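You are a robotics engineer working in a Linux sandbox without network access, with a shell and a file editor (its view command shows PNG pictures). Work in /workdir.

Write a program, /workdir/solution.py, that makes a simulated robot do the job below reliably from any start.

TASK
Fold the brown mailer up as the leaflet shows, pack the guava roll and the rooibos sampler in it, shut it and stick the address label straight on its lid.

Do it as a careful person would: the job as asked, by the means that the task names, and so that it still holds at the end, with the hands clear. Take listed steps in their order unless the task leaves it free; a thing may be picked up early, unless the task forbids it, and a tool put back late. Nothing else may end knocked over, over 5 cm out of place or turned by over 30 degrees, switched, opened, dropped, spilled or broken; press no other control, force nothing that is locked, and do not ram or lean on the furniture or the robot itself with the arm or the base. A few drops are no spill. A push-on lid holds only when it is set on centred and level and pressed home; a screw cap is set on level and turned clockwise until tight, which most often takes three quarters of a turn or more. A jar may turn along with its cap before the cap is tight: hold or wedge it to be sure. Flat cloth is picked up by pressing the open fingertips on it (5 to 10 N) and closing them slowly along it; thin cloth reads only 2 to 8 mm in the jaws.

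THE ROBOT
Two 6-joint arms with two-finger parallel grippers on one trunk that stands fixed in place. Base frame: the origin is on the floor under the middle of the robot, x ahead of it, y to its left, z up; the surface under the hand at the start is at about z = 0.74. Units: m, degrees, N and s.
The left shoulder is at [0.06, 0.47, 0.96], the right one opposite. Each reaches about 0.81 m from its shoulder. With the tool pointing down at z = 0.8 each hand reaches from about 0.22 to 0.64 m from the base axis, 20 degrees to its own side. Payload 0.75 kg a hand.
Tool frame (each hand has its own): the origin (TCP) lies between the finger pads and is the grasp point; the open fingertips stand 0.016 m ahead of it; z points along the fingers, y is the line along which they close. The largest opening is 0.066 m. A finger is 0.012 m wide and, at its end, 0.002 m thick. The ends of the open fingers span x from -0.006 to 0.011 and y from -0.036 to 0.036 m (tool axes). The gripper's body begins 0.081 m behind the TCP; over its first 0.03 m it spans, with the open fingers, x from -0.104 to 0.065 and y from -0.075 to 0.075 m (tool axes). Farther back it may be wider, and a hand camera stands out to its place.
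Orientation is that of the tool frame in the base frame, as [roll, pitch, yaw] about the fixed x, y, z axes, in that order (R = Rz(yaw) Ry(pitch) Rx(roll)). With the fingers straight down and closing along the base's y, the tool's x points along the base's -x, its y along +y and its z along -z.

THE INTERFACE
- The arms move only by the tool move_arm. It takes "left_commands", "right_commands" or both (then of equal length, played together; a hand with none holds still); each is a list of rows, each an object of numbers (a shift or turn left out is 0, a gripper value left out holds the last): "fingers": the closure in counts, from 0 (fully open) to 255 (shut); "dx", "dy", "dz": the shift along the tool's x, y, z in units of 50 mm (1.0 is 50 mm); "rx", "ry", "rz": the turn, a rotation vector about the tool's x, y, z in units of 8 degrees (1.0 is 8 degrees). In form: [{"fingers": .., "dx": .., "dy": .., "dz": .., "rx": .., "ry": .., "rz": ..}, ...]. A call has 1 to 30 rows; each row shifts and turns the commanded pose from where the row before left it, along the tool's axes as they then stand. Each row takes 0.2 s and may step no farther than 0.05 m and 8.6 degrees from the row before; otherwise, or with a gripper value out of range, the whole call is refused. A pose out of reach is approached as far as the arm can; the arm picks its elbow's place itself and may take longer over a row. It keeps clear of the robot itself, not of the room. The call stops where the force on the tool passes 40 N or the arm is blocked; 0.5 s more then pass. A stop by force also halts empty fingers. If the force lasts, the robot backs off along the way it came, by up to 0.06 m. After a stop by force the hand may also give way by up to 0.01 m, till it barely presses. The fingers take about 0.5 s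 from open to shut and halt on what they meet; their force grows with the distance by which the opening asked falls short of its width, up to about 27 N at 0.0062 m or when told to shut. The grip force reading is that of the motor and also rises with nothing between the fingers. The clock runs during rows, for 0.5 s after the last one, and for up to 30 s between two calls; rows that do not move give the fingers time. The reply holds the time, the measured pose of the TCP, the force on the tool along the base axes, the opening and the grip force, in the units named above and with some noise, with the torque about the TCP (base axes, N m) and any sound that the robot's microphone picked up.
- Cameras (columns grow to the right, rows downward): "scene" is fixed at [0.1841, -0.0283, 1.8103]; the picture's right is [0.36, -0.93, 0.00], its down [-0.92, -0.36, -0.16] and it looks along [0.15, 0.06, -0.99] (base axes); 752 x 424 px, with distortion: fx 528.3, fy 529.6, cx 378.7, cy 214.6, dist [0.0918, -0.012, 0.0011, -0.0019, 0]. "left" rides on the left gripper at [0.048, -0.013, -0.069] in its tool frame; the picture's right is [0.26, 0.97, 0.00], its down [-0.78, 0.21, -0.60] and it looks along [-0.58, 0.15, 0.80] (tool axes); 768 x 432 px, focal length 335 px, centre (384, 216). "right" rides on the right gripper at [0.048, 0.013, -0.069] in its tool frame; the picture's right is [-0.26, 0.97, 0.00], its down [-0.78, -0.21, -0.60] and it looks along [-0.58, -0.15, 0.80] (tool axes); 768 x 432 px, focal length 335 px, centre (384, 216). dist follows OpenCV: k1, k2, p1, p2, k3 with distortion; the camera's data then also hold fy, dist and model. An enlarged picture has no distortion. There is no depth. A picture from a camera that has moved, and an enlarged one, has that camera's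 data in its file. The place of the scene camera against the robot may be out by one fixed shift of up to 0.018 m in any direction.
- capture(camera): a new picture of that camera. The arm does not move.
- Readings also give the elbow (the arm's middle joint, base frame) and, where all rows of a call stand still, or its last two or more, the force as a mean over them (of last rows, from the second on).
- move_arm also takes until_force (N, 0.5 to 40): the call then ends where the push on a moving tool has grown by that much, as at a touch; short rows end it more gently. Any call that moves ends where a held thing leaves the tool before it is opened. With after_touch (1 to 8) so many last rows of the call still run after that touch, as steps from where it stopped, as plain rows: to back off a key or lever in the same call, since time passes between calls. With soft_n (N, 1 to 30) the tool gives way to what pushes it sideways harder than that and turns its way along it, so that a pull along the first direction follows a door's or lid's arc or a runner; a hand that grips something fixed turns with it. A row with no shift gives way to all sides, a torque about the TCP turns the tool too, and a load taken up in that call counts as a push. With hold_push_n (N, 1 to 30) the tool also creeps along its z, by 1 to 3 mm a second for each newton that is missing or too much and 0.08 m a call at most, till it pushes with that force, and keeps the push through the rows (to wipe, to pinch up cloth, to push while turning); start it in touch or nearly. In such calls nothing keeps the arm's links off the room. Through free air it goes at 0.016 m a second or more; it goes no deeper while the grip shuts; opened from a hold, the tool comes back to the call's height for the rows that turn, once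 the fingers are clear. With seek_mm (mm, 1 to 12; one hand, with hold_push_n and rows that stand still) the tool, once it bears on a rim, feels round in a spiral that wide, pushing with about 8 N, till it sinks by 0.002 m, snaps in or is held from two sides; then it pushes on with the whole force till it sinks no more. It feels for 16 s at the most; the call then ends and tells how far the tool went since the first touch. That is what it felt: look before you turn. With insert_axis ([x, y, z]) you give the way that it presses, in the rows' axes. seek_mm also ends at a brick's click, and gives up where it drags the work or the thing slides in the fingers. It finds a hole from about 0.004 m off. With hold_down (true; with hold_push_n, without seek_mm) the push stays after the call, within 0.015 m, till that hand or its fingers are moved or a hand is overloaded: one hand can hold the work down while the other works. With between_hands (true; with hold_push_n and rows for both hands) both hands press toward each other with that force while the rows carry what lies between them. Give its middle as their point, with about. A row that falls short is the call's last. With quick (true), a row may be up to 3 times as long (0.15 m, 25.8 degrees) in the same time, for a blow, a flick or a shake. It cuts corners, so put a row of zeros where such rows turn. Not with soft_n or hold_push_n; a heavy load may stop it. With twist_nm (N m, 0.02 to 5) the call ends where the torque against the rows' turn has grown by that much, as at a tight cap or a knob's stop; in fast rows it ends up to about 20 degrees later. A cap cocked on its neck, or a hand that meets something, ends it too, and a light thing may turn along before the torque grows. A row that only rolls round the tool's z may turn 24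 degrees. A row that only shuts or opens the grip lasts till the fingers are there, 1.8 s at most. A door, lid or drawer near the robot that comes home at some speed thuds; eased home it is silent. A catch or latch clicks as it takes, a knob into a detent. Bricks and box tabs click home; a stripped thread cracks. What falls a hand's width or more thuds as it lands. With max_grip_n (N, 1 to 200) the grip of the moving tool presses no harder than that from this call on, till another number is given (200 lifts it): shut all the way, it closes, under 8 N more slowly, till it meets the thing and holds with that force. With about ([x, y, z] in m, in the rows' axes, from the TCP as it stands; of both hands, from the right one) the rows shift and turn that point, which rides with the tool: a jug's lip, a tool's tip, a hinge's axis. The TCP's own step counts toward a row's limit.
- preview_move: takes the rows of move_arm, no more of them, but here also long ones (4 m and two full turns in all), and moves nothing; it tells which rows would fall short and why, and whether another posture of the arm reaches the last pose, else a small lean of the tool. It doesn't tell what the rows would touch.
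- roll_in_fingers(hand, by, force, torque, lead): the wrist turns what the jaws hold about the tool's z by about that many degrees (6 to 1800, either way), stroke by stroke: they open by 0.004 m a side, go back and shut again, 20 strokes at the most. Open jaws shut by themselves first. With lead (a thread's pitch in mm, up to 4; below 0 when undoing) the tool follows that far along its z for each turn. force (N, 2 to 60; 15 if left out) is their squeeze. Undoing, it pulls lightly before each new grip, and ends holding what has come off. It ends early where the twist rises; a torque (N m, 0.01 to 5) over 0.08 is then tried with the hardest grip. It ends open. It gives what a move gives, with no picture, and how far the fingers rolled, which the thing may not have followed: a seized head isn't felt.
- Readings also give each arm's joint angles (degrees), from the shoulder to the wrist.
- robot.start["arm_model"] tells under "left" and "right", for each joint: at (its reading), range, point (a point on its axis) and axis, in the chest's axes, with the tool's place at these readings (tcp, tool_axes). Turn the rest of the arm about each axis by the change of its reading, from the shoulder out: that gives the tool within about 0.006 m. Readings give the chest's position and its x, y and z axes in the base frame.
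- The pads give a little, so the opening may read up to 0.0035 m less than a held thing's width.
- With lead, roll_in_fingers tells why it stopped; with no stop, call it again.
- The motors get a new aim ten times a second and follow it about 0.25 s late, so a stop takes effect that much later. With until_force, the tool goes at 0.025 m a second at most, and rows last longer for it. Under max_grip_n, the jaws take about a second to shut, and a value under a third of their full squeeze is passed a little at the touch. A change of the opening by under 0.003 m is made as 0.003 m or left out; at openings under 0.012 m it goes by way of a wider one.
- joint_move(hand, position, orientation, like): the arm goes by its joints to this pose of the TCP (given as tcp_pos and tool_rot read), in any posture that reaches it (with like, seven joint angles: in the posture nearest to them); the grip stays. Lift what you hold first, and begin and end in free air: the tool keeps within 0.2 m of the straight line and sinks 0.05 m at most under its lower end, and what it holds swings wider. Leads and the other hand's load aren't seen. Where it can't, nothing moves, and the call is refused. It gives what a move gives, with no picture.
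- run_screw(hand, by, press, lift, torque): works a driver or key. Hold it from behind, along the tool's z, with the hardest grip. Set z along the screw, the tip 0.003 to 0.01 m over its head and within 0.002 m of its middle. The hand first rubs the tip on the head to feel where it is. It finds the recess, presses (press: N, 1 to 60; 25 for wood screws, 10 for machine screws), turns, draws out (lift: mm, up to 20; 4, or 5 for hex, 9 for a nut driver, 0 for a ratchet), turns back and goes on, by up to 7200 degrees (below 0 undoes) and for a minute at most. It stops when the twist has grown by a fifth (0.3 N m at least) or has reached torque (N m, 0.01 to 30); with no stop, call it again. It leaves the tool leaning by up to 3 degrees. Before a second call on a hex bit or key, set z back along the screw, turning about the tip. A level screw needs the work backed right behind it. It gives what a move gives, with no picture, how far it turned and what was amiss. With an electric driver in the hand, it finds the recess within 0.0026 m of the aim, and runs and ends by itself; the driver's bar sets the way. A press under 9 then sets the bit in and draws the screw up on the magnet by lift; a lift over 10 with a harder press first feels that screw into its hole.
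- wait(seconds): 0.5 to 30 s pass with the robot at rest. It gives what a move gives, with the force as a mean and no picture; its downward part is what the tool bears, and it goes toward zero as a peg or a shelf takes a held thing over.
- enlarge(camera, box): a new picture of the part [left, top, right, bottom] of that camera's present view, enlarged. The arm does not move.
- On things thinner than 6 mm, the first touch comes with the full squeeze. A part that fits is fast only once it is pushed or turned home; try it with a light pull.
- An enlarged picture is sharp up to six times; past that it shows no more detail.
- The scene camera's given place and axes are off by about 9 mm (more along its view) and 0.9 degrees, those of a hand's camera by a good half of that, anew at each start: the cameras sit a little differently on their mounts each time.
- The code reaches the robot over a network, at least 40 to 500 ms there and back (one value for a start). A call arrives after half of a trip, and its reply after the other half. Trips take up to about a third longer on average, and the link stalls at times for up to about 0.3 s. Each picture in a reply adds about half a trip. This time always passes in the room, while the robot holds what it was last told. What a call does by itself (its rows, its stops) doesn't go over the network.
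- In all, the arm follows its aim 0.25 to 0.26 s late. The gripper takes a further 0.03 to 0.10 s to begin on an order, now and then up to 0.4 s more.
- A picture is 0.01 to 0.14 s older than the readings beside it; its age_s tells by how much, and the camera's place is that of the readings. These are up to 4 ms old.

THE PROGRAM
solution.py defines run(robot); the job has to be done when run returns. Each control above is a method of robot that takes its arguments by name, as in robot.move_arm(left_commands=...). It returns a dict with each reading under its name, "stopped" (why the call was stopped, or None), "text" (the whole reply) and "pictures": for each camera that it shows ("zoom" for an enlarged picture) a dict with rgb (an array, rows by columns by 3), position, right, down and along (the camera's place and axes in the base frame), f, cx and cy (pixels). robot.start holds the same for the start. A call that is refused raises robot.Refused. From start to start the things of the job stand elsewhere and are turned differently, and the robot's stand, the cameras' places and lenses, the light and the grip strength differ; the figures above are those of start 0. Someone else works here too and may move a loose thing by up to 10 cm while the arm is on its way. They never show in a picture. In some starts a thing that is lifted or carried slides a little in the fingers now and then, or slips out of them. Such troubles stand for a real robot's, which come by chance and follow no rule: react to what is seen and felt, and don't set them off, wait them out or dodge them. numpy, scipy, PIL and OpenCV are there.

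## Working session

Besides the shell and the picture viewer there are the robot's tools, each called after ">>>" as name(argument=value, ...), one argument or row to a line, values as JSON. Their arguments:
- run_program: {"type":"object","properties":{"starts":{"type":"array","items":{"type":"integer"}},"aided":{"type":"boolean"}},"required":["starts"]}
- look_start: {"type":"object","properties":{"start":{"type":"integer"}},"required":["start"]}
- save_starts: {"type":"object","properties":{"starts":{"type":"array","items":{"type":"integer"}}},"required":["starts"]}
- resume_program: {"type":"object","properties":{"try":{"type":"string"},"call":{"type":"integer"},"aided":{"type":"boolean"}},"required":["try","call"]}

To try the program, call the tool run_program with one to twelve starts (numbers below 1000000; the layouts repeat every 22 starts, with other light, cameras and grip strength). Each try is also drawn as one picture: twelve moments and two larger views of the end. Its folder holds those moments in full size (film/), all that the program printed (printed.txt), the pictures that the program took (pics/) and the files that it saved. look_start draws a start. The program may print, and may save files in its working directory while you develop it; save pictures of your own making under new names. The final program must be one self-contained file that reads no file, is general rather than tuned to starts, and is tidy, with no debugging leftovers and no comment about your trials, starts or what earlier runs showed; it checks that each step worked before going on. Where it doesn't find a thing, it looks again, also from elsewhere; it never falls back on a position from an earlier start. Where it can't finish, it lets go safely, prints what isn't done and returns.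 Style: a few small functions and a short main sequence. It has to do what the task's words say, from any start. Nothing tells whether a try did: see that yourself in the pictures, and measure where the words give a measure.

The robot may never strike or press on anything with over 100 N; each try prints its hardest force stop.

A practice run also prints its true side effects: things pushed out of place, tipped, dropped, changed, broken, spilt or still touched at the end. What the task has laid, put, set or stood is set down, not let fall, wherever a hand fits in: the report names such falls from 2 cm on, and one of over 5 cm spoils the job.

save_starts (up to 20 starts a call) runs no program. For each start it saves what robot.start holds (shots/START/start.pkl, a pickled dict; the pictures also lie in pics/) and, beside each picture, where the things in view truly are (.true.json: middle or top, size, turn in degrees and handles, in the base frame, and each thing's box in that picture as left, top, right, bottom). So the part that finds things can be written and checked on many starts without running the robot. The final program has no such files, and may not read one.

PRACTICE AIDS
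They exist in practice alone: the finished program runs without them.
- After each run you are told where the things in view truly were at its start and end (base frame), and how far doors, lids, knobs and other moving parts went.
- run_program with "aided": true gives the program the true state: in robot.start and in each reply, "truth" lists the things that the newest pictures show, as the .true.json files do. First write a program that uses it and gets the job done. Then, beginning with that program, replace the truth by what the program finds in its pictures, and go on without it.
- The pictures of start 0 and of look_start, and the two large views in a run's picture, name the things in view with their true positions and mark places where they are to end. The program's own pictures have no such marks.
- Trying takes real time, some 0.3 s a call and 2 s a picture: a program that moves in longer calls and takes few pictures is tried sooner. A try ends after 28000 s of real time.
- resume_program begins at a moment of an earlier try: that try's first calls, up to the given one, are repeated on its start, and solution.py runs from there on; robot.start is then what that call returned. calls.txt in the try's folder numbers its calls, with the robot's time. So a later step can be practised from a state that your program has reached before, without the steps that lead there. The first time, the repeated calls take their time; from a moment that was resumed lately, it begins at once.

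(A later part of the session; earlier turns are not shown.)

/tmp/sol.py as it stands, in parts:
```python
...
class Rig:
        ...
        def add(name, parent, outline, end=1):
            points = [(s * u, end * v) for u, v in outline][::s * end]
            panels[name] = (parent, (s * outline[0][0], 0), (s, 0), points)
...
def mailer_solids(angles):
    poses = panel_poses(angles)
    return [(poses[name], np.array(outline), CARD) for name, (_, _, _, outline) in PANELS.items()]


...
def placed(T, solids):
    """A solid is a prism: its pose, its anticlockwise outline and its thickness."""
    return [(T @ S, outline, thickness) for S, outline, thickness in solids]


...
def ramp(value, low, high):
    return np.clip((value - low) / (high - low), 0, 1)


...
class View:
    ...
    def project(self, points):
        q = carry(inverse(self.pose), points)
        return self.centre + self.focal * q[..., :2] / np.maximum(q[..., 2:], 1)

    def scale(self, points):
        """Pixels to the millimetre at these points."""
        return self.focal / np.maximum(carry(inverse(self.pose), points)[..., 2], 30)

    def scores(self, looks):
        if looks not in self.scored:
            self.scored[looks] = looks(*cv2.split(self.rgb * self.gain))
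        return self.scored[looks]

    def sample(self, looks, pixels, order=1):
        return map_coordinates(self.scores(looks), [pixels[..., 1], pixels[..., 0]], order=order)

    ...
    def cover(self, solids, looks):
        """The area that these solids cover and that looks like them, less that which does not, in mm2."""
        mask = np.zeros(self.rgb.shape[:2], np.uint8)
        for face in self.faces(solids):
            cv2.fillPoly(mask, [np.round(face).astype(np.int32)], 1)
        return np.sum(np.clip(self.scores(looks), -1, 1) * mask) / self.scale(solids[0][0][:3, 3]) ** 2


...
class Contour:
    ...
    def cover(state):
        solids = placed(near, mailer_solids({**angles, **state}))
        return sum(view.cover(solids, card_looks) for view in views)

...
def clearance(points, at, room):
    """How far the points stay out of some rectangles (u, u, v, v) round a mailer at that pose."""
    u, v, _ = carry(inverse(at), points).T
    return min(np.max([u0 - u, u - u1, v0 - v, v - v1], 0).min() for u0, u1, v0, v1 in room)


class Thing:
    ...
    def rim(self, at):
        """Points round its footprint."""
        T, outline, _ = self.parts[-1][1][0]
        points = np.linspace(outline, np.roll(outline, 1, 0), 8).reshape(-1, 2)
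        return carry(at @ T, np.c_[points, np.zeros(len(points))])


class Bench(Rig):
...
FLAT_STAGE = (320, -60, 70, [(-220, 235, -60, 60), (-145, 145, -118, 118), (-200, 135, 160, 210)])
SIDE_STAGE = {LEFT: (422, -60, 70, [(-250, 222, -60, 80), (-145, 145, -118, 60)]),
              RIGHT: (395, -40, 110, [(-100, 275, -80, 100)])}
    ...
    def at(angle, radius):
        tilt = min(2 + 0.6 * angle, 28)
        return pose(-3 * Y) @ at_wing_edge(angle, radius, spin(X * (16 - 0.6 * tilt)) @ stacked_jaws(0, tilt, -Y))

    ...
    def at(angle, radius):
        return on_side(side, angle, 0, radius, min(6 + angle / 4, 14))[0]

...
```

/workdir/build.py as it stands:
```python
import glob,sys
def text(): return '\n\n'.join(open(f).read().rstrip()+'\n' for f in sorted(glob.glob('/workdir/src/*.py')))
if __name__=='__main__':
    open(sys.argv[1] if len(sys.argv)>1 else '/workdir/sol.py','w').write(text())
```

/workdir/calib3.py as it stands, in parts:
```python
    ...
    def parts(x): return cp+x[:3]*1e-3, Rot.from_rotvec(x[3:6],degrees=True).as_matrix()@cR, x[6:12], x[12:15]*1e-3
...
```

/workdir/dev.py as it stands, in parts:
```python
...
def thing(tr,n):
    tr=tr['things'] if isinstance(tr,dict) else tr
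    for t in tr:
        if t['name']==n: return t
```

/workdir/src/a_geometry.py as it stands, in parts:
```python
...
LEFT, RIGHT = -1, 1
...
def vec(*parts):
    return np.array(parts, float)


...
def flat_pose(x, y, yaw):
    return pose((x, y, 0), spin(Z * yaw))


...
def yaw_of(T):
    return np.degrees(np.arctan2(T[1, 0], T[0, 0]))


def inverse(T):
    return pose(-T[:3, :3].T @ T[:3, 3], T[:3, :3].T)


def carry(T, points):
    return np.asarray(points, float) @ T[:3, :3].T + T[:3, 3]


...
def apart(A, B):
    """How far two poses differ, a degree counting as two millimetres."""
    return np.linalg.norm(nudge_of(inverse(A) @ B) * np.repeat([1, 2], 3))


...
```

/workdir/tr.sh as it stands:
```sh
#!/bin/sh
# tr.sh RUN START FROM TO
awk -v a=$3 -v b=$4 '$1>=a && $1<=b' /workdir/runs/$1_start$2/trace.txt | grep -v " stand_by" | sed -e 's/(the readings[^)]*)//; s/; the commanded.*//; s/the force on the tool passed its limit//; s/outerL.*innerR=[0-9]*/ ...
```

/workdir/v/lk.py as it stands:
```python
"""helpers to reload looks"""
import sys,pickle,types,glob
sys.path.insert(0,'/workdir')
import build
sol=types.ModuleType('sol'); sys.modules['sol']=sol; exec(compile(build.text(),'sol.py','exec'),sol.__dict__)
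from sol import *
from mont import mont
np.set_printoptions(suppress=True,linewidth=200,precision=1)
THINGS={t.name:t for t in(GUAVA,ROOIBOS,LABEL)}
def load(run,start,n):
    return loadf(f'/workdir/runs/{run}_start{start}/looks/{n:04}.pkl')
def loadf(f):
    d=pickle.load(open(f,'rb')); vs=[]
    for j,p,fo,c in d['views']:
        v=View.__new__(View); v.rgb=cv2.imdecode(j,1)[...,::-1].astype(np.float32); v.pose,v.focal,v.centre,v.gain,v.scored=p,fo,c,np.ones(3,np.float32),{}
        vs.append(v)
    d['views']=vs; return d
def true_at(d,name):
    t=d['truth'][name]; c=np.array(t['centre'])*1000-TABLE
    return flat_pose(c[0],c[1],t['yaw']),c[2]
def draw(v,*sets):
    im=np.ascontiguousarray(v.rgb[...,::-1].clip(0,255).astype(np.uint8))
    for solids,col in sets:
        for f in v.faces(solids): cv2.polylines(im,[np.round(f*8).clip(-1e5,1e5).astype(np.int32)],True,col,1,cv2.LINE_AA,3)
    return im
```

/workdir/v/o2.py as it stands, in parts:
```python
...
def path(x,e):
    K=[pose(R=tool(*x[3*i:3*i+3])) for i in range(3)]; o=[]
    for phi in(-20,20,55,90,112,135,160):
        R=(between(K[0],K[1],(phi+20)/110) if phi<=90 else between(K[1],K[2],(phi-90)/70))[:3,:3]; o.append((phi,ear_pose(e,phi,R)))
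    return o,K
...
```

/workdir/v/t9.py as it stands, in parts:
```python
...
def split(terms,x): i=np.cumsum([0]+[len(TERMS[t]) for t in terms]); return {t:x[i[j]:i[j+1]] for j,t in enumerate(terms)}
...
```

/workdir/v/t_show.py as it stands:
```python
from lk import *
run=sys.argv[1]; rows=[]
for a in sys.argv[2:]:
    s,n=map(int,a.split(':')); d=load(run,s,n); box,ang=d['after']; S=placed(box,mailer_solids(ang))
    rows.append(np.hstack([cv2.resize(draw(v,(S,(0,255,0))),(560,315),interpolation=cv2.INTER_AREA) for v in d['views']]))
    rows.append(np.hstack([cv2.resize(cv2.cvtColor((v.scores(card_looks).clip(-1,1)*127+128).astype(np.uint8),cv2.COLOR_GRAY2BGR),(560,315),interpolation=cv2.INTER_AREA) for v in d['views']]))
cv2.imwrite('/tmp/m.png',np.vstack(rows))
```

View /workdir/runs/077_start247/film.png

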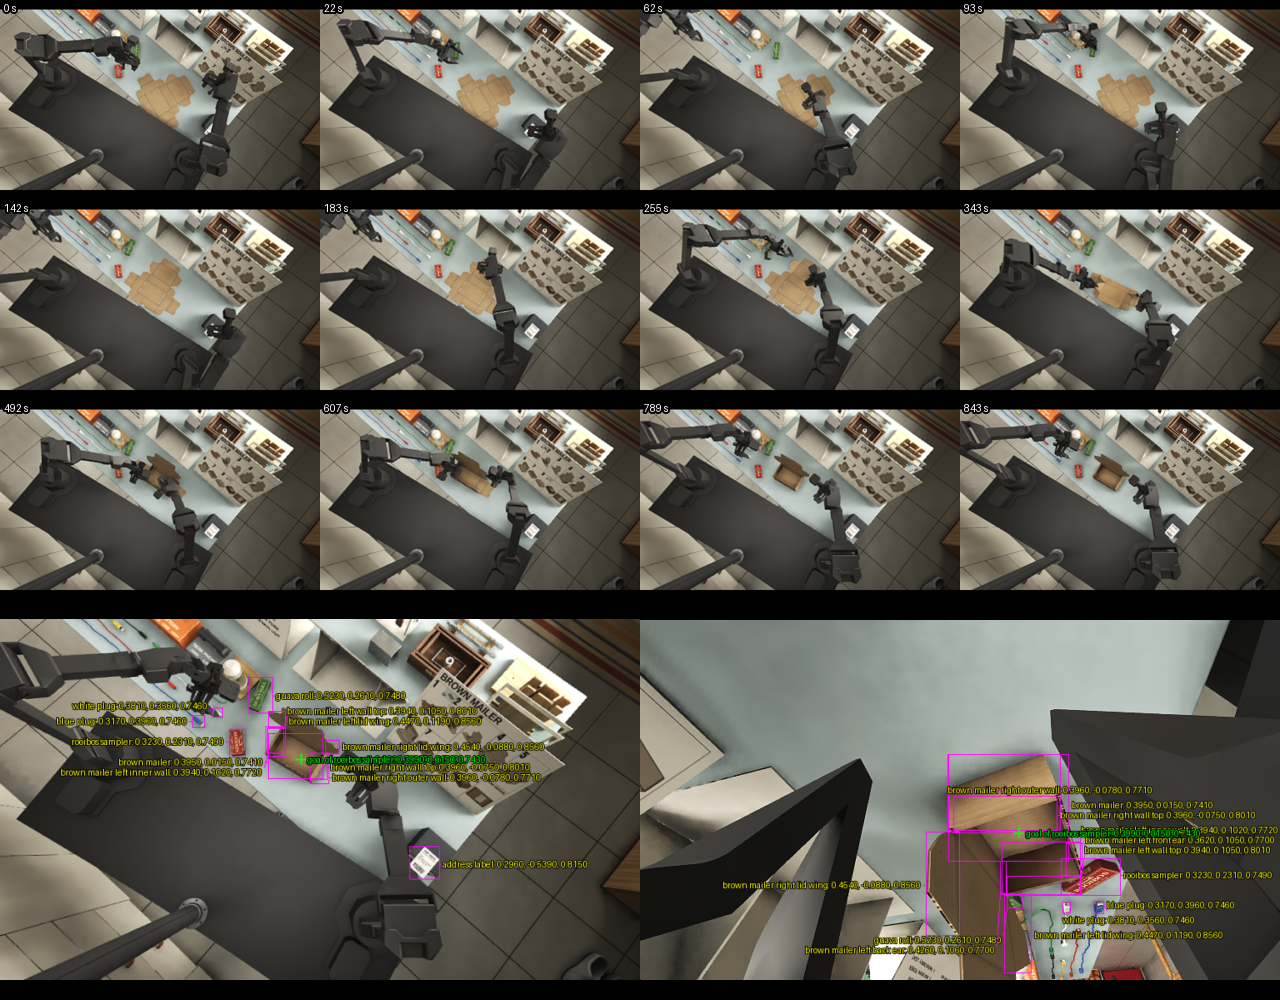

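```bash
cd /workdir/v && cat > t_bare.py <<'EOF'
from lk import *
import time
def table_looks(r, g, b):
    tint = np.maximum(np.abs(r / 158 - g / 168), np.abs(b / 163 - g / 168)) * 168 / (g + 1)
    return ramp(0.07 - tint, 0, 0.03) * ramp(g, 70, 90)
def free_place(views, thing, at):
    half = thing.rim(np.eye(4)).max(0)
    grid = vec(*product(np.arange(-half[0] - 12, half[0] + 13, 5), range(-55, 56, 5), [0]))
    grid = grid[(np.abs(grid[:, 0]) < 30) | (np.abs(grid[:, 1]) < half[1] + 12)]
    def merit(place):
        room = min(clearance(thing.rim(place), flat_pose(x, y, -90), room) for x, y, _, room in (FLAT_STAGE, SIDE_STAGE[LEFT]))
        points = carry(place, grid)
        own = np.all(np.abs(carry(inverse(at), points)) < half + 14, 1)
        bare = np.max([own] + [view.sample(table_looks, view.project(points), 0) for view in views], 0)
        return min(room, 15) + min(room,40)/20 + 300 * bare.mean() - apart(place, at) / 200
    places = [flat_pose(x, y, yaw_of(at) + turn) for x in range(280, 561, 14) for y in range(160, 441, 14) for turn in (-60,-30, 0, 30,60) if np.hypot(x - 60, y - 470) < 565]
    best=max(places, key=merit); return best,merit(best)
rows=[];done=set()
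for d in sorted(glob.glob('/workdir/runs/07[147]_*'))[::-1]:
    L=int(d.split('start')[1])%22
    if L in done: continue
    done.add(L); seen=set()
    for f in sorted(glob.glob(d+'/looks/00*.pkl')):
        p=pickle.load(open(f,'rb'))
        if p['kind']!='spot' or p['thing']=='address label' or p['at'] is None or p['thing'] in seen: continue
        seen.add(p['thing']); th=THINGS[p['thing']]; at=p['at']
        c=min(clearance(th.rim(at), flat_pose(x, y, -90), room) for x, y, _, room in (FLAT_STAGE, SIDE_STAGE[LEFT]))
        if c<12: print(L,th.name,at[:2,3],round(c))
        if c<3:
            p=loadf(f); t=time.time(); pl,m=free_place(p['views'],th,at); print('  ->',pl[:2,3],yaw_of(pl),m,time.time()-t)
            S=(placed(pl,th.parts[0][1]),(0,255,0))
            rows.append(np.hstack([cv2.resize(draw(v,S),(400,225),interpolation=cv2.INTER_AREA) for v in p['views']]+[cv2.resize(cv2.cvtColor((v.scores(table_looks)*255).astype(np.uint8),cv2.COLOR_GRAY2BGR),(400,225),interpolation=cv2.INTER_AREA) for v in p['views']]))
print(sorted(done))
cv2.imwrite('/tmp/m.png',np.vstack(rows))
EOF
python t_bare.py; grep -n "def apart" -A5 ../src/a_geometry.py; grep -n "def vec" -A3 ../src/a_geometry.py
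```

```text
5 guava roll [531.7 203.9] -22
  -> [490. 244.] -3.301931014752821 316.15632565769306 0.7617743015289307
1 guava roll [494.5 205.1] -15
  -> [560. 258.] -66.92966135708961 316.578899457241 0.7508804798126221
18 guava roll [528.  196.5] -29
  -> [532. 272.] 15.188560915532994 316.622129344968 0.7801012992858887
17 guava roll [545.4 157.9] 2
  -> [560. 230.] -36.598006859436325 316.47077827665 0.8087170124053955
15 guava roll [379.2 261.2] 12
14 guava roll [529.4 186.4] -15
  -> [532. 300.] 79.41254293128037 316.4318873341425 0.7944786548614502
14 rooibos sampler [402.7 191.7] -39
  -> [406. 286.] 53.794096364231805 316.5281659736544 0.7581393718719482
13 guava roll [450.  236.9] -17
  -> [448. 300.] -86.76462813488119 316.6844348261784 0.7648711204528809
11 guava roll [557.4 132.2] -9
  -> [560. 342.] -28.859194964244587 315.95102492582953 0.7856979370117188
8 guava roll [423.2 260.7] 5
[0, 1, 2, 3, 4, 5, 6, 7, 8, 9, 10, 11, 13, 14, 15, 16, 17, 18, 20, 21]
103:def apart(A, B):
104-    """How far two poses differ, a degree counting as two millimetres."""
105-    return np.linalg.norm(nudge_of(inverse(A) @ B) * np.repeat([1, 2], 3))
106-
107-
108-def between(A, B, share):
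35:def vec(*parts):
36-    return np.array(parts, float)
37-
38-
```

View /tmp/m.png

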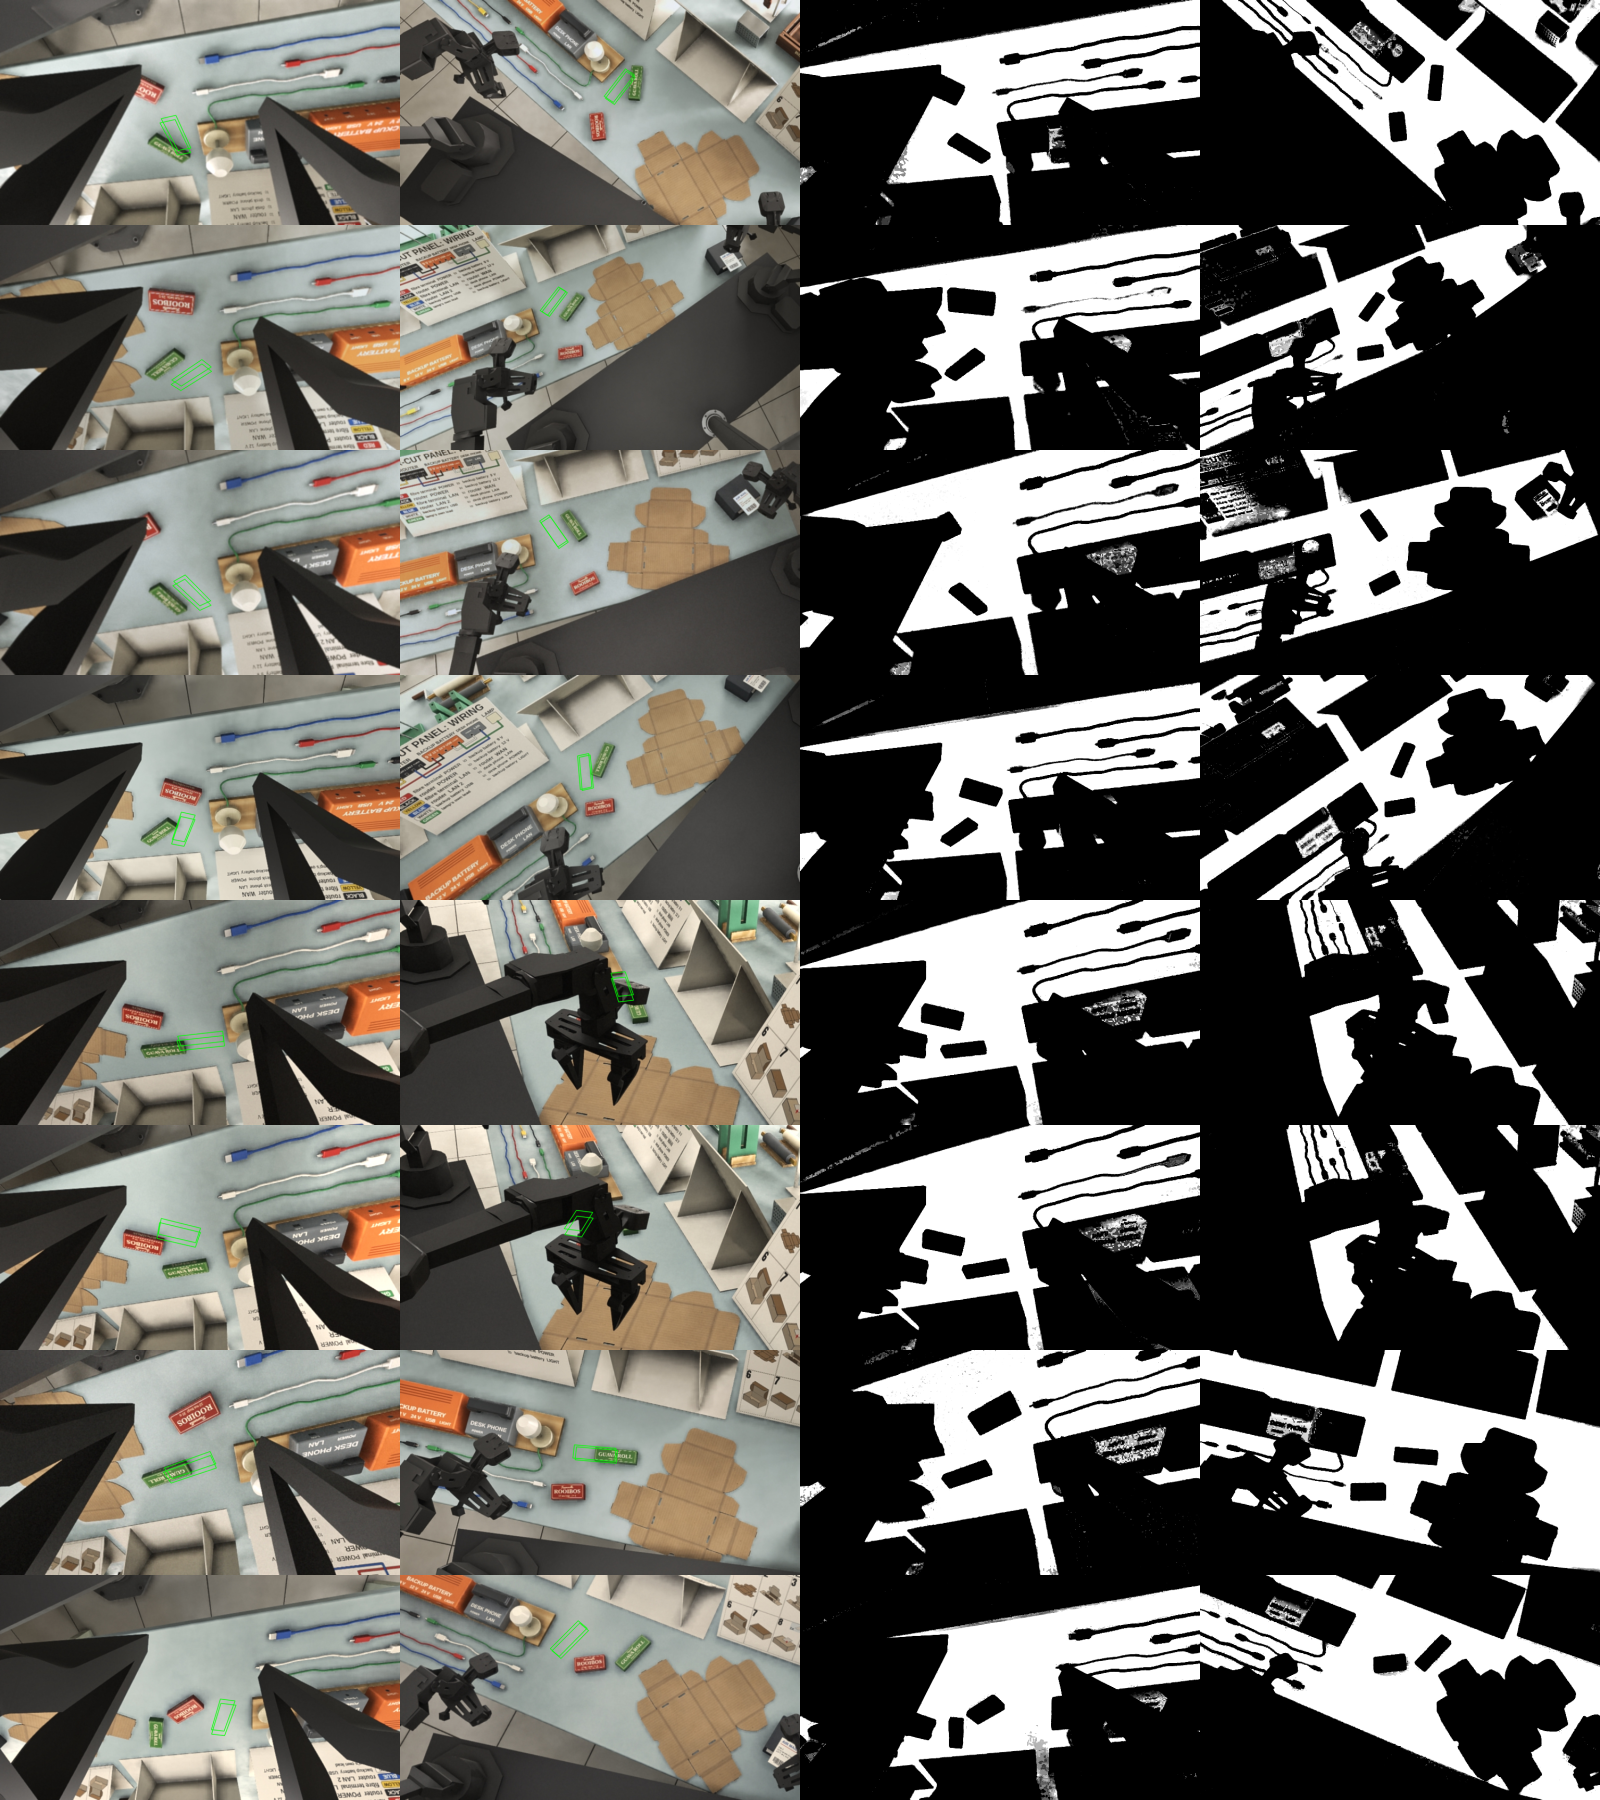

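```bash
cd /workdir && grep -h CAL runs/077_start*/trace.txt | cut -c1-170; ./tr.sh 077 248 478 536 170; cat src/e_calibration.py; cd v; python t_show.py 077 248:534
```

```text
40 CAL -2.8 0.7 0.3 [-0.3 -0.1  0.1  0.4  0.3 -1.2] [-0.3 -0.1  0.4  2.6 -1.6 -3.6] [0.4 0.4 0.9 0.7 0.8 0.8 1.  1.2 0.3 0.8]
99 CAL -2.5 1.6 0.2 [-0.3 -0.2 -0.   0.3  0.4 -1.2] [-0.4 -0.3  0.4  2.6 -1.6 -3.6] [1.2 0.8 1.6 0.8 1.2 1.3 1.  1.2 0.9 1.1 1.3 1.4 1.  1.5 2.7 2.  2.1 1.9 0.9 1.1 2.1 2
41 CAL -1.6 -2.1 0.2 [ 0.5  0.1  0.2 -3.   0.8  0.3] [ 1.2  0.4 -0.  -3.  -0.3  3.8] [0.6 0.8 0.6 0.4 0.7 1.7 0.8 1.  0.8 1.5]
141 CAL -1.4 -2.1 0.1 [ 0.6 -0.2  0.4 -2.9  0.8  0.3] [ 1.1  0.   0.3 -3.  -0.5  3.7] [0.9 1.1 1.2 1.5 1.  2.5 1.5 1.  1.9 1.5 3.  0.9 1.6 1.9 5.2 2.6 3.8 1.9 1.4 1.5 3. 
41 CAL 2.2 -2.5 -0.6 [ 1.2  0.7 -0.2 -1.8 -1.7 -0.7] [-0.5  0.3  0.1  0.6  1.8  0.9] [2.  1.2 1.5 3.9 1.6 2.  1.  1.4 1.1 2.2]
139 CAL 3.0 -2.5 -0.7 [ 1.3  0.3 -0.2 -1.8 -1.4 -0.8] [-0.6 -0.2  0.3  0.5  2.3  0.6] [2.9 2.5 2.9 5.  2.  2.7 2.7 1.3 1.8 2.6 2.2 1.3 1.4 2.1 5.7 3.5 3.8 1.9 1.3 2.2 4.9
41 CAL 0.6 0.4 -0.0 [-0.5  0.   0.5  2.4 -1.6 -3.3] [-1.1  0.4  0.1  3.4 -0.4 -0.3] [1.7 0.7 0.5 1.3 1.3 2.1 1.  1.3 1.2 1.5]
127 CAL -0.4 1.4 -0.2 [-0.5 -0.1  0.7  2.2 -1.5 -3.4] [-1.2  0.2  0.2  3.3 -0.2 -0.3] [3.  1.6 0.7 1.  1.  2.6 1.6 1.1 1.2 1.9 3.5 1.6 0.9 1.8 4.2 3.7 2.6 1.6 1.1 1.2 2.3
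41 CAL -1.8 -0.2 -0.1 [ 1.1  0.3  0.1 -3.6 -0.6 -0.9] [ 0.6  0.2  0.1 -0.9 -0.6 -3. ] [1.9 1.  1.2 0.9 1.7 0.4 0.6 1.2 0.8 0.4]
127 CAL -2.1 0.5 -0.2 [ 1.1  0.   0.2 -3.7 -0.3 -0.9] [ 0.5  0.1  0.1 -1.  -0.5 -3.1] [3.1 1.3 1.7 1.7 1.7 1.5 2.3 1.1 0.8 0.5 2.3 1.3 0.8 0.8 2.8 3.  2.8 2.6 0.6 1.3 1.9
41 CAL 0.4 -3.3 0.1 [-0.4  0.3 -0.   2.   1.1 -2.3] [ 1.5  0.   0.2 -3.7 -0.6 -1.3] [2.  1.4 2.  1.2 1.8 0.8 0.9 0.8 0.7 0.5]
129 CAL 2.0 -1.6 0.3 [-0.7 -0.   0.   2.   1.2 -2.4] [ 1.4 -0.2 -0.  -3.9 -0.4 -1.4] [2.4 4.5 2.8 2.  2.2 2.6 1.4 0.7 1.  1.6 1.7 1.9 1.2 1.3 4.1 2.9 2.1 1.7 1.1 1.4 3.1 
41 CAL -2.9 -0.9 0.1 [ 0.5 -0.2  0.3 -0.5 -1.2 -0.5] [-1.7  0.2  0.2  5.9 -0.3 -3.2] [1.4 0.8 0.9 0.6 1.5 2.2 0.9 1.6 1.7 1.7]
137 CAL -1.2 0.0 -0.1 [ 0.5 -0.4  0.1 -0.6 -1.1 -0.5] [-1.8 -0.1  0.5  5.8  0.1 -3.3] [2.7 1.3 1.5 0.9 1.3 3.1 1.7 1.1 2.8 2.3 1.8 1.6 1.  1.6 2.7 3.3 3.4 2.2 1.1 2.2 4.6
41 CAL -0.5 -2.6 0.6 [-1.2 -0.5  0.1  1.6  2.2  2.2] [ 0.  -0.1 -0.1  0.2 -0.1 -2.9] [2.3 1.1 0.9 1.8 1.4 1.5 0.7 0.7 0.8 0.6]
152 CAL -0.9 -2.6 0.3 [-1.  -0.3 -0.1  1.7  2.3  2.3] [ 0.2 -0.  -0.1  0.5 -0.1 -2.8] [2.7 1.7 1.3 1.6 1.4 2.3 0.8 0.8 1.1 1.5 3.6 2.1 2.  1.1 2.3 1.2 2.8 1.8 1.4 0.9 2.6
40 CAL 1.8 -3.9 0.1 [-0.8  0.   0.   2.6  1.1 -3.7] [-0.5 -0.1 -0.1  2.9  0.8 -0.5] [0.8 0.7 0.7 0.7 1.  0.7 0.6 0.7 1.2 0.7]
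126 CAL -0.7 -3.1 -0.1 [-0.9 -0.1  0.   2.5  1.3 -3.8] [-0.7 -0.5 -0.2  2.7  1.1 -0.6] [1.7 1.  0.8 1.1 1.1 2.  1.2 1.1 1.7 1.2 1.2 0.8 0.8 0.9 2.3 2.4 1.6 2.1 1.4 1.4 3.
41 CAL -1.0 -1.8 0.3 [-0.2  0.   0.4  0.6  0.2 -0.5] [ 0.  -0.   0.3  1.4 -0.9  0.2] [1.2 0.6 0.8 0.5 1.3 1.2 0.6 0.8 0.5 0.8]
129 CAL -1.4 -0.8 0.3 [-0.3 -0.2  0.4  0.5  0.3 -0.7] [-0.1 -0.2  0.4  1.1 -0.9  0.1] [1.8 0.8 0.8 0.5 1.7 2.7 0.8 1.2 1.2 1.2 1.3 1.4 0.8 0.9 1.6 2.2 2.1 1.2 1.3 1.8 1. 
40 CAL 2.9 2.9 -0.3 [-1.6 -0.5  0.1  6.  -1.   1.6] [-1.2 -0.2 -0.1  2.5  0.5 -1.3] [0.5 0.6 1.  0.5 1.2 0.4 0.5 0.6 0.5 0.5]
150 CAL 2.4 1.4 0.1 [-1.6 -0.6  0.   6.  -1.   1.6] [-1.2 -0.5 -0.4  2.6  0.6 -1.1] [1.6 0.4 1.9 1.6 0.9 0.6 0.5 1.5 0.6 1.3 1.7 1.1 1.8 0.8 2.2 2.  1.6 1.5 1.3 1.1 1.6 1
40 CAL -3.2 6.8 -0.1 [ 1.3  0.5 -0.2 -3.9 -2.2  0.6] [ 0.7  0.2 -0.2 -1.8 -1.7 -0.9] [1.  1.8 1.  1.2 1.  1.3 0.8 0.9 0.5 1.1]
128 CAL -1.2 7.0 -0.0 [ 1.1  0.3 -0.1 -4.  -2.2  0.6] [ 0.7 -0.2 -0.3 -1.9 -1.7 -1. ] [1.6 2.4 1.4 1.3 0.6 2.2 1.1 0.9 0.9 1.2 1.7 1.5 0.7 1.1 1.9 3.5 1.9 0.5 0.4 1.3 1.2
478 fold_e:1158 R(129,78,13)e(-1,1,1)F(7,-12,6)g0.0 B(1,-7,1,-0) 
480 fold_e:1160 R(54,37,14)e(2,3,2)F(11,-9,7)g0.0 B(0,-6,2,1)t1 RbE=156 
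481 fold_e:1161 B(0,-5,3,1)t1 
483 fold_e:1162 R(165,2,82)e(-0,2,2)F(-6,9,-6)g0.0 B(0,-5,1,1) 
485 fold_e:1158 R(127,-75,14)e(-2,2,3)F(6,-4,6)g0.0 B(0,-5,1,1) 
487 fold_e:1160 R(54,-32,13)e(2,2,1)F(9,-8,6)g0.0 B(0,-6,1,1) RbE=92 RfE=159 
488 fold_e:1161 B(1,-6,1,1) 
490 fold_e:1162 R(165,-1,80)e(0,-1,-0)F(-6,8,-7)g0.0 B(1,-6,1,1) 
492 raise_:1194 R(191,-3,98)e(1,1,0)F(1,-3,-7)g66.0 B(1,-6,1,1) 
494 raise_:1195 R(197,-5,27)e(1,0,1)F(8,-9,3)g66.0 B(1,-6,1,1) RfE=95 
496 rub_up:781 R(197,-6,14)e(0,0,-0)F(9,-10,3)g66.0 B(1,-6,1,1) 
498 rub_up:783 R(197,-6,4)e(0,-1,2)F(9,-9,9)g66.0 B(1,-6,1,1) 
500 rub_up:784 R(183,-2,3)e(12,4,1)F(23,-13,12)g66.0 B(0,-6,1,1) 
502 rub_up:786 R(175,1,43)e(-5,1,3)F(-6,12,-4)g66.0 B(-2,-5,1,1) RWT=12 RiW=12 RoW=6 
504 raise_:1197 R(146,-4,85)e(-5,-0,3)F(2,-2,-6)g66.0 B(-2,-6,1,1) RWT=0 RoW=0 
506 raise_:1198 R(58,-2,119)e(2,1,0)F(13,-12,-2)g66.0 B(-2,-6,1,1) 
507 raise_:1199 B(-2,-6,1,1) 
509 raise_:1200 R(187,-2,112)e(1,1,0)F(-9,11,-3)g66.0 B(-2,-6,1,1) RiW=0 
512 raise_:1201 LOOK [-1.4  7.5  0.1] 0.7 wallb=86 lid=3 wingL=16 wallf=88 outerL=89 innerL=94 outerR=0 | LG=13 LWT=87 LbE=90 LfE=90 LiW=93 LoW=90 bW=88 fW=88
514 raise_:1194 R(191,-3,99)e(1,-0,1)F(-3,3,6)g66.0 B(1,-8,1,0) 
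516 raise_:1195 R(196,-5,28)e(-0,0,1)F(7,-8,3)g66.0 B(1,-8,1,0) 
518 rub_up:781 R(196,-6,15)e(-0,0,1)F(9,-10,2)g66.0 B(1,-8,1,0) 
520 rub_up:783 R(194,-5,4)e(-2,1,2)F(5,-6,5)g66.0 B(2,-8,1,0) 
522 rub_up:784 R(184,-2,3)e(13,4,1)F(23,-16,14)g66.0 B(1,-8,1,0) 
524 rub_up:786 R(177,-0,41)e(-4,1,2)F(-1,7,-6)g66.0 B(0,-7,1,0) RWT=13 RiW=12 RoW=5 
526 raise_:1197 R(148,-2,84)e(-2,1,2)F(3,-2,-8)g66.0 B(0,-7,1,0) RWT=26 RoW=23 
528 raise_:1198 R(58,-1,118)e(3,2,-1)F(15,-12,0)g66.0 B(0,-7,1,0) RWT=20 RiW=8 
529 raise_:1199 B(0,-7,1,0) 
531 raise_:1200 R(187,-3,112)e(1,0,0)F(-9,10,-4)g66.0 B(0,-7,1,0) RWT=10 RiW=1 
534 raise_:1201 LOOK [-0.4  6.5 -0.1] None wallb=86 lid=3 wingL=16 wallf=88 outerL=89 innerL=94 outerR=0 | LG=13 LWT=88 LbE=90 LfE=90 LiW=93 LoW=90 RWT=10 bW=88 fW=88
534 !! Trying to fold the right side: the mailer is not to be made out
536 let_go:801 L(-90,-16,29)e(-2,3,2)F(-5,-2,10)g8.5 B(0,-7,1,0) 
# ---------------------------------------------------------------- calibration

BLANK = mailer_solids({})
FINGERS = [(pose((0, s * 32.5, 15.4), spin(X * (90 + s * lean))), vec((-5.6, -25), (14.7, -25), (9.5, 0), (-1, 0)), 0)
           for s in (-1, 1) for lean in (0, 20)]
ARM_DOUBT = np.r_[1, 0.8, 0.8, 3, 1.2, 2.2, [0.3] * 12, 3, 3, 2.5, 0.35, 0.35, 0.1, 4, 4, 5, 0.45, 0.45, 0.45]


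def sight_camera(views, looks, solids, at, doubt, **options):
    """The pose of the camera of these views against solids seen near `at`, its covariance and the share seen."""
    camera = views[0].pose
    x, covariance, seen = fit(views, looks, lambda x: placed(camera @ inverse(camera @ nudge(x)) @ at, solids),
                              np.repeat(doubt, 3), **options)
    return inverse(at) @ camera @ nudge(x), covariance, seen


def fingertip_rays(mount):
    tips = carry(inverse(mount), [TIP - Y * OPEN / 2, TIP + Y * OPEN / 2])
    return np.ravel(tips[:, :2] / tips[:, 2:])


def sight_fingers(views, mount):
    """The directions in which a hand's camera sees its own open fingertips."""
    view = copy(views[0])
    view.rgb, view.pose, view.scored = np.percentile([v.rgb for v in views], 65, axis=0), mount, {}
    at = search([view], [(dark_looks, FINGERS)], np.eye(4), (16, 16), [0], 1.5)
    return fingertip_rays(sight_camera([view], dark_looks, FINGERS, at, (15, 3), spacing=1, reaches=(4, 3, 2, 1, 0.5))[0])


def sight_blank(view, near, **options):
    """A camera's pose against the flat blank, and the matrix that whitens that pose's error."""
    camera, covariance, _ = sight_camera([view], card_looks, BLANK, near, (12, 4), **options)
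    return camera, np.linalg.inv(np.linalg.cholesky(covariance + np.diag(np.repeat([0.25, 0.06], 3) ** 2)))


def adjust(arms, sightings, blanks):
    """Sets the arms' errors so as to explain all sightings; returns the blank's poses and each sighting's misfit.

    A sighting is an arm's side, its joint readings, which of the blank's poses it saw, and what sight_blank gave.
    """
    doubt = np.r_[ARM_DOUBT, ARM_DOUBT, [30, 30, 3] * len(blanks)]

    def explain(x):
        for arm, own in zip(arms.values(), x[:60].reshape(2, 5, 6)):
            arm.joint_errors, arm.base, arm.mount = own[:3], nudge(own[3]), arm.told_mount @ nudge(own[4])
            arm.base = pose(arm.shoulder) @ arm.base @ pose(-arm.shoulder)
        places = [T @ flat_pose(*step) for T, step in zip(blanks, x[60:].reshape(-1, 3))]
        return places, [weight @ nudge_of(inverse(places[k] @ camera) @ arms[s].true_pose(q) @ arms[s].mount)
                        for s, q, k, camera, weight in sightings]

    def residuals(x):
        views = [r / (1 + r @ r / 20) ** 0.25 for r in explain(x)[1]]
        tips = [(fingertip_rays(arm.mount) - arm.tip_rays) / 0.002 for arm in arms.values() if arm.tip_rays is not None]
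        return np.hstack(views + tips + [x / doubt])

    places, misfits = explain(least_squares(residuals, 0 * doubt, x_scale=doubt, ftol=1e-4, method="lm").x)
    return places, np.linalg.norm(misfits, axis=1)
```

View /tmp/m.png

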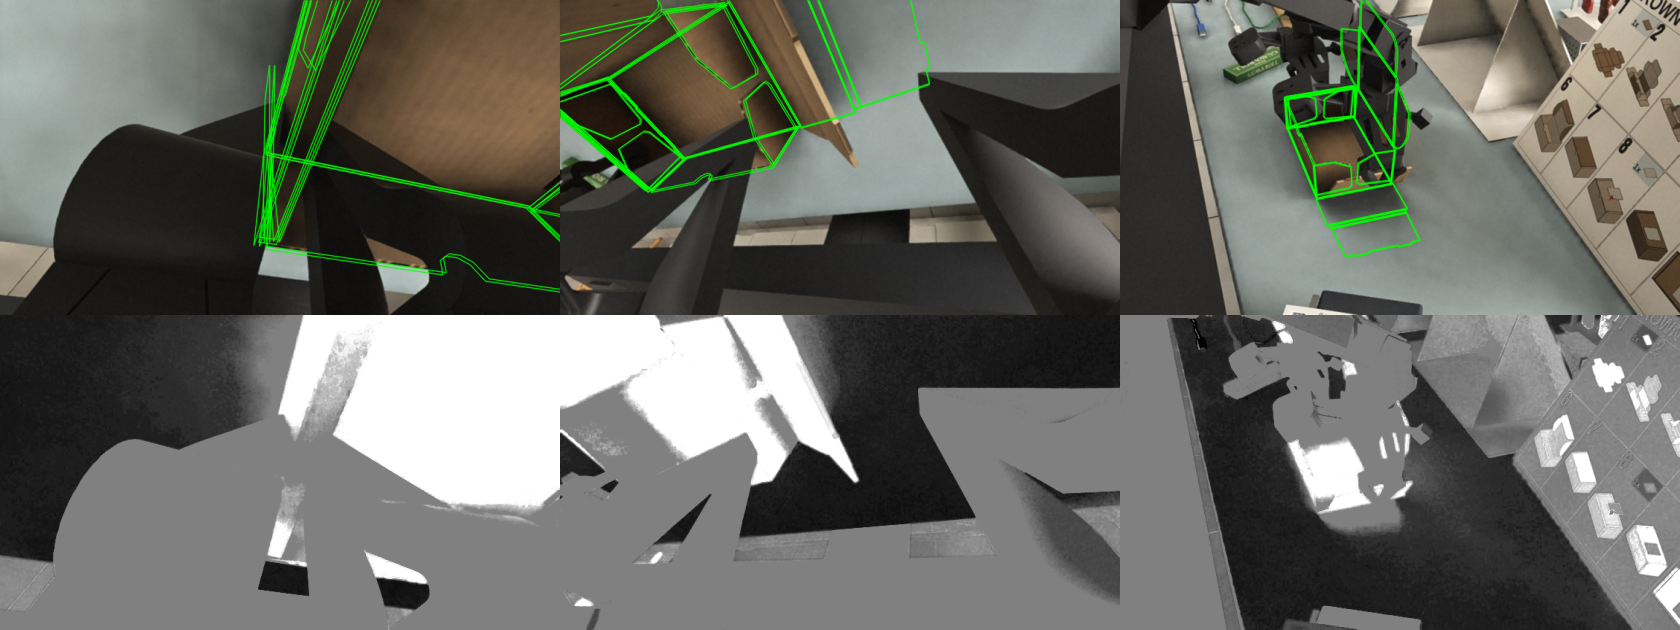

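```bash
cd /workdir && sed -n 150,366p src/g_folding.py; cd v; cat > /tmp/b.py <<'EOF'
import sys; sys.path.insert(0,'/workdir/v')
from lk import *
d=load('077',248,534); box,ang=d['before']
for st in d['args'][0]:
    S=placed(box,mailer_solids({**ang,**st})); print(list(st.values()),[round(v.cover(S,card_looks)) for v in d['views']],end='; ')
print([v.scale(box[:3,3]) for v in d['views']])
EOF
python /tmp/b.py
```

```text
    b.angles.update({BACK_WALL: 84, LEFT_WING: 8})
    b.go({LEFT: pose(15 * Z) @ upright})
    b.box = b.clear_place(*SIDE_STAGE[LEFT])
    b.go({LEFT: pose(15 * Z) @ upright}, stride=20)
    b.go({LEFT: upright}, stride=6, rest=2)
    b.let_go(LEFT)
    b.look(any_angle(BACK_WALL))
    if b.angles[BACK_WALL] < 65:
        raise Trouble("the back wall does not stand")


def raise_front_wall(b):
    """Gets a finger under the front wall and folds it far over."""
    def under(angle, radius, raised=0):
        return tip_at(arc((-52, -56.6, 1.5 + raised), -Y, angle, radius, 1.5), stacked_jaws(112, 33, X), OPEN, -Y)

    b.fly({LEFT: (tip_at((-160, 10, 70), level_jaws(0, 45)), 0)})
    b.press(LEFT, (-104, 18, 3), level_jaws(0, 45), 27)
    b.look()
    b.fly({RIGHT: under(10, 66, 70)})
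    b.go({RIGHT: under(8, 66)})
    b.go({RIGHT: under(7, 50)}, stride=6)
    b.go({RIGHT: [under(angle, 47) for angle in (30, 60, 90, 120, 140, 150)]}, stride=8)
    b.wait(30)
    b.go({RIGHT: [under(125, 48), under(100, 52), under(75, 56), under(70, 90)]}, stride=12)
    b.angles[FRONT_WALL] = 85
    b.stand_by(RIGHT)
    b.let_go(LEFT)
    b.look(any_angle(FRONT_WALL))
    if b.angles[FRONT_WALL] < 60:
        raise Trouble("the front wall does not stand")


def wall_grip(side, height=28, v=-18):
    return tip_at((side * 90, v, height), stacked_jaws(0, 0, Y))


def grip_wall(b, side):
    b.fly({side: (wall_grip(side, 95), 40)})
    b.go({side: wall_grip(side)})
    b.jaws(side, 0)
    b.expect_grip(side, 4, 14, "the side wall")


def shift(b, stage):
    """Carries the mailer by its left wall to a clear place for this stage."""
    b.look()
    goal = b.clear_place(*stage)
    grip_wall(b, LEFT)
    b.go({LEFT: wall_grip(LEFT, 36)})
    b.box = goal
    b.go({LEFT: wall_grip(LEFT, 36)}, stride=20, swing=4)
    b.go({LEFT: wall_grip(LEFT)}, stride=4, rest=1)
    b.let_go(LEFT)
    b.look()
    if apart(b.box, goal) > 22:
        raise Trouble("the mailer did not come along")


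def steady(b, side):
    """Holds the mailer down with one hand: by that side's wall once it stands, else by the floor."""
    if ("outer", side) in b.angles:
        grip_wall(b, side)
        b.go({side: wall_grip(side, 27)}, push=-8 * Z, rest=2)
    else:
        R = stacked_jaws(90 + 78 * side, 14, Y)
        b.fly({side: (tip_at((side * 85, -12, 90), R), 0)})
        b.press(side, (side * 60, -12, 3), R, 20)
    b.look()


EAR_SWEEP = {BACK: [(-20, -12, 48, 12), (20, -7, 50, 13), (55, 4, 52, 16), (90, 5, 52, 19), (125, 9, 52, 16),
                    (155, 14, 52, 12)],
             FRONT: [(-20, 12, 44, 11), (20, 12, 44, 12), (55, 12, 46, 16), (90, 8, 46, 19), (125, 0, 46, 16),
                     (155, -12, 48, 12)]}


def fold_ears(b, side):
    """Sweeps both ears of one side far in, low down where their walls do not yield."""
    def behind(end, angle, azimuth, tilt, height):
        offset = spin(-Z * side * end * angle) @ vec(side * 44, end * 5, 0)
        return tip_at(vec(side * 90, end * 57.5, height) + offset, inward(side, azimuth, tilt))

    clear = tip_at((side * 165, 0, 80), inward(side, 5, 46))
    b.fly({side: (clear, 0)})
    for end in (BACK, FRONT):
        sweep = [behind(end, *numbers) for numbers in EAR_SWEEP[end]]
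        b.go({side: [pose((side * 25, 0, 62)) @ sweep[0], sweep[0]]}, rest=1)
        b.settle(side)
        b.go({side: sweep[1:]}, stride=10)
        b.wait(8)
        b.go({side: [sweep[4], sweep[3], pose((side * 25, 0, 10)) @ sweep[3], clear]}, stride=15)
        b.angles["ear", side, end] = 92


def straighten_walls(b, side):
    """Pushes the back and front walls past upright, which makes up for what they have sunk."""
    R = inward(side, -15, 52)
    outside, behind, over = (tip_at((side * u, v, 124), R) for u, v in ((165, 105), (112, 105), (112, 48)))
    b.go({side: [outside, behind]})
    b.go({side: over}, stride=10)
    b.go({side: [behind, outside]})
    R = inward(side, 8, 24)
    outside, before, over = (tip_at((side * u, v, w), R) for u, v, w in ((140, -85, 80), (78, -80, 48), (78, -55, 48)))
    b.go({side: [outside, before]})
    b.go({side: over}, stride=6)
    b.go({side: [before, outside]})


def on_side(side, outer, inner, radius, tilt, sunk=0, leading=False):
    """A fingertip under the inner side wall, with the outer wall raised and the inner one bent by these angles."""
    out = X * side
    top = arc(arc((side * 93.3, -8, 1.5 - sunk), out, outer, 59.1), out, outer + min(90, 0.7 * inner), 6.8)
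    point = arc(top, out, outer + inner, radius, 1.5)
    gap = min(OPEN, (96 - side * point[0]) / cos(tilt)) if inner > 60 else OPEN
    return tip_at(point, stacked_jaws(90 + side * (90 - 0.6 * tilt), tilt, Y), gap, -out if leading else out), gap


def raise_side(b, side):
    """Rubs the side's edge up and folds the side upright."""
    def at(angle, radius):
        return on_side(side, angle, 0, radius, min(6 + angle / 4, 14))[0]

    b.fly({side: (at(35, 90), OPEN)})
    b.go({side: at(9, 71)})
    b.rub_up(side, at(0.3, 70), at(0.3, 45), [at(angle, 57) for angle in (0, 2, 8, 16)], -side * X)
    b.go({side: [at(25, 50), at(40, 49)]}, stride=7, push=-4 * side * b.box[:3, 0])
    b.go({side: [at(55, 48), at(70, 47), at(94, 44)]}, stride=10)
    b.wait(2)
    b.go({side: [at(60, 50), at(36, 64), at(40, 95)]}, stride=15)
    b.look(any_angle(("outer", side)))


def rolled(side, outer):
    """A rolled side wall, which has sprung half open unless its outer wall is upright."""
    return {("outer", side): outer, ("top", side): 85 if outer > 80 else 53, ("inner", side): 95 if outer > 80 else 47}


def straddle_side(b, side):
    """Pushes the raised side upright with one finger and bends its inner wall down over the ears with the other."""
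    def at(*numbers):
        return on_side(side, *numbers, leading=True)

    def outside(u, w, gap=55):
        return tip_at((side * u, -8, w), stacked_jaws(90 + side * 70, 25, Y), gap, side * X), gap

    if ("inner", side) in b.angles:
        b.fly({side: outside(156, 100)})
        b.go({side: [outside(156, 28), outside(138, 37), outside(118, 47), outside(97, 50, OPEN)]}, stride=10)
    else:
        b.go({side: [moved(pose((side * 15, 0, height)), at(36, 0, 64, 14)) for height in (45, 0)]})
        b.go({side: [at(50, 0, 50, 15), at(70, 0, 46, 20), at(90, 0, 42, 25), at(90, 30, 40, 25), at(90, 60, 38, 25, 2)]},
             stride=9)
    b.angles.update(rolled(side, 48))
    b.guide({side: [at(90, inner, 38, tilt, 5) for inner, tilt in ((90, 20), (115, 12), (140, 5))]}, stride=8)


def squeeze_side(b, side):
    """Squeezes the inner wall home, low down and rising so that its tabs clear the floor, and strokes it down."""
    def at(gap, height):
        return pose(-side * X * max(gap / 2 - 6, 0)) @ wall_grip(side, height, -8), gap

    for rise in (2, 4, 6):
        b.guide({side: [at(36, 6)]}, stride=8)
        b.guide({side: [at(gap, 7 + k * rise) for k, gap in enumerate((26, 20, 12, 0))]}, stride=3, rest=1)
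        if b.opening(side) < 12:
            break
    b.expect_grip(side, 5, 12, "the side wall squeezed shut")
    b.jaws(side, 0, max_grip_n=11)
    b.guide({side: [at(0, 6)]}, stride=3)
    for force, lean in ((14, 0), (21, 5)):
        if not b.clicks:
            leaning = moved(turned_about(vec(side * 90, 0, 35), -side * lean * Y), at(0, 6))
            b.guide({side: [leaning]}, push=-force * Z, swing=2, rest=2)
    b.move({side: [b.where(side)]}, push=-4 * Z)
    b.move({side: [(b.where(side), gap) for gap in (16, 30)]}, max_grip_n=200)
    b.angles.update(rolled(side, 90))
    b.lift(side, 85)


def lock_side(b, side, outcomes):
    """Presses across the top of a side wall till its tabs have clicked."""
    top, R = vec(side * 88, -8, 62), spin(X * 14) @ inward(side, 0, 0)
    b.fly({side: (tip_at(top + 45 * Z, R), 0)})
    for force in (22, 27):
        b.look(outcomes)
        if b.angles["outer", side] < 75:
            raise Trouble("the side has sprung open")
        b.press(side, top, R, force)
        b.lift(side, 45)
        if b.clicks:
            return


def fold_side(b, side):
    outer, outcomes = ("outer", side), [rolled(side, angle) for angle in (15, 32, 48, 64, 90)]
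    b.look(outcomes if ("inner", side) in b.angles else ())
    steady(b, -side)
    if outer not in b.angles:
        fold_ears(b, side)
    if b.angles.get(outer, 0) < 80:
        if ("outer", -side) not in b.angles:
            straighten_walls(b, side)
        for _ in range(4):
            if b.angles.get(outer, 0) < 33 and ("inner", side) not in b.angles:
                raise_side(b, side)
        if b.angles[outer] < 33 and ("inner", side) not in b.angles:
            raise Trouble("the side does not come up")
        b.clicks = 0
        straddle_side(b, side)
        squeeze_side(b, side)
    lock_side(b, side, outcomes)
    b.stand_by(side)
    b.let_go(-side)
    b.look(outcomes)
    if b.angles[outer] < 80:
        raise Trouble("its tabs do not hold")
[0] [11066, 21396, 4206]; [8] [11066, 21268, 5571]; [16] [11066, 21380, 7143]; [24] [11066, 22164, 8616]; [32] [11066, 23921, 9128]; [40] [11066, 26909, 9354]; [48] [11066, 29808, 9543]; [56] [11066, 23178, 9367]; [64] [11066, 22298, 9387]; [72] [11066, 21965, 9380]; [80] [11066, 22310, 9378]; [88] [11066, 22861, 9377]; [96] [11066, 23064, 9377]; [104] [11066, 23077, 9377]; [112] [11066, 23040, 9377]; [120] [11066, 23136, 9377]; [np.float64(2.727394415201344), np.float64(1.3196565575431451), np.float64(0.8663437278013195)]
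```

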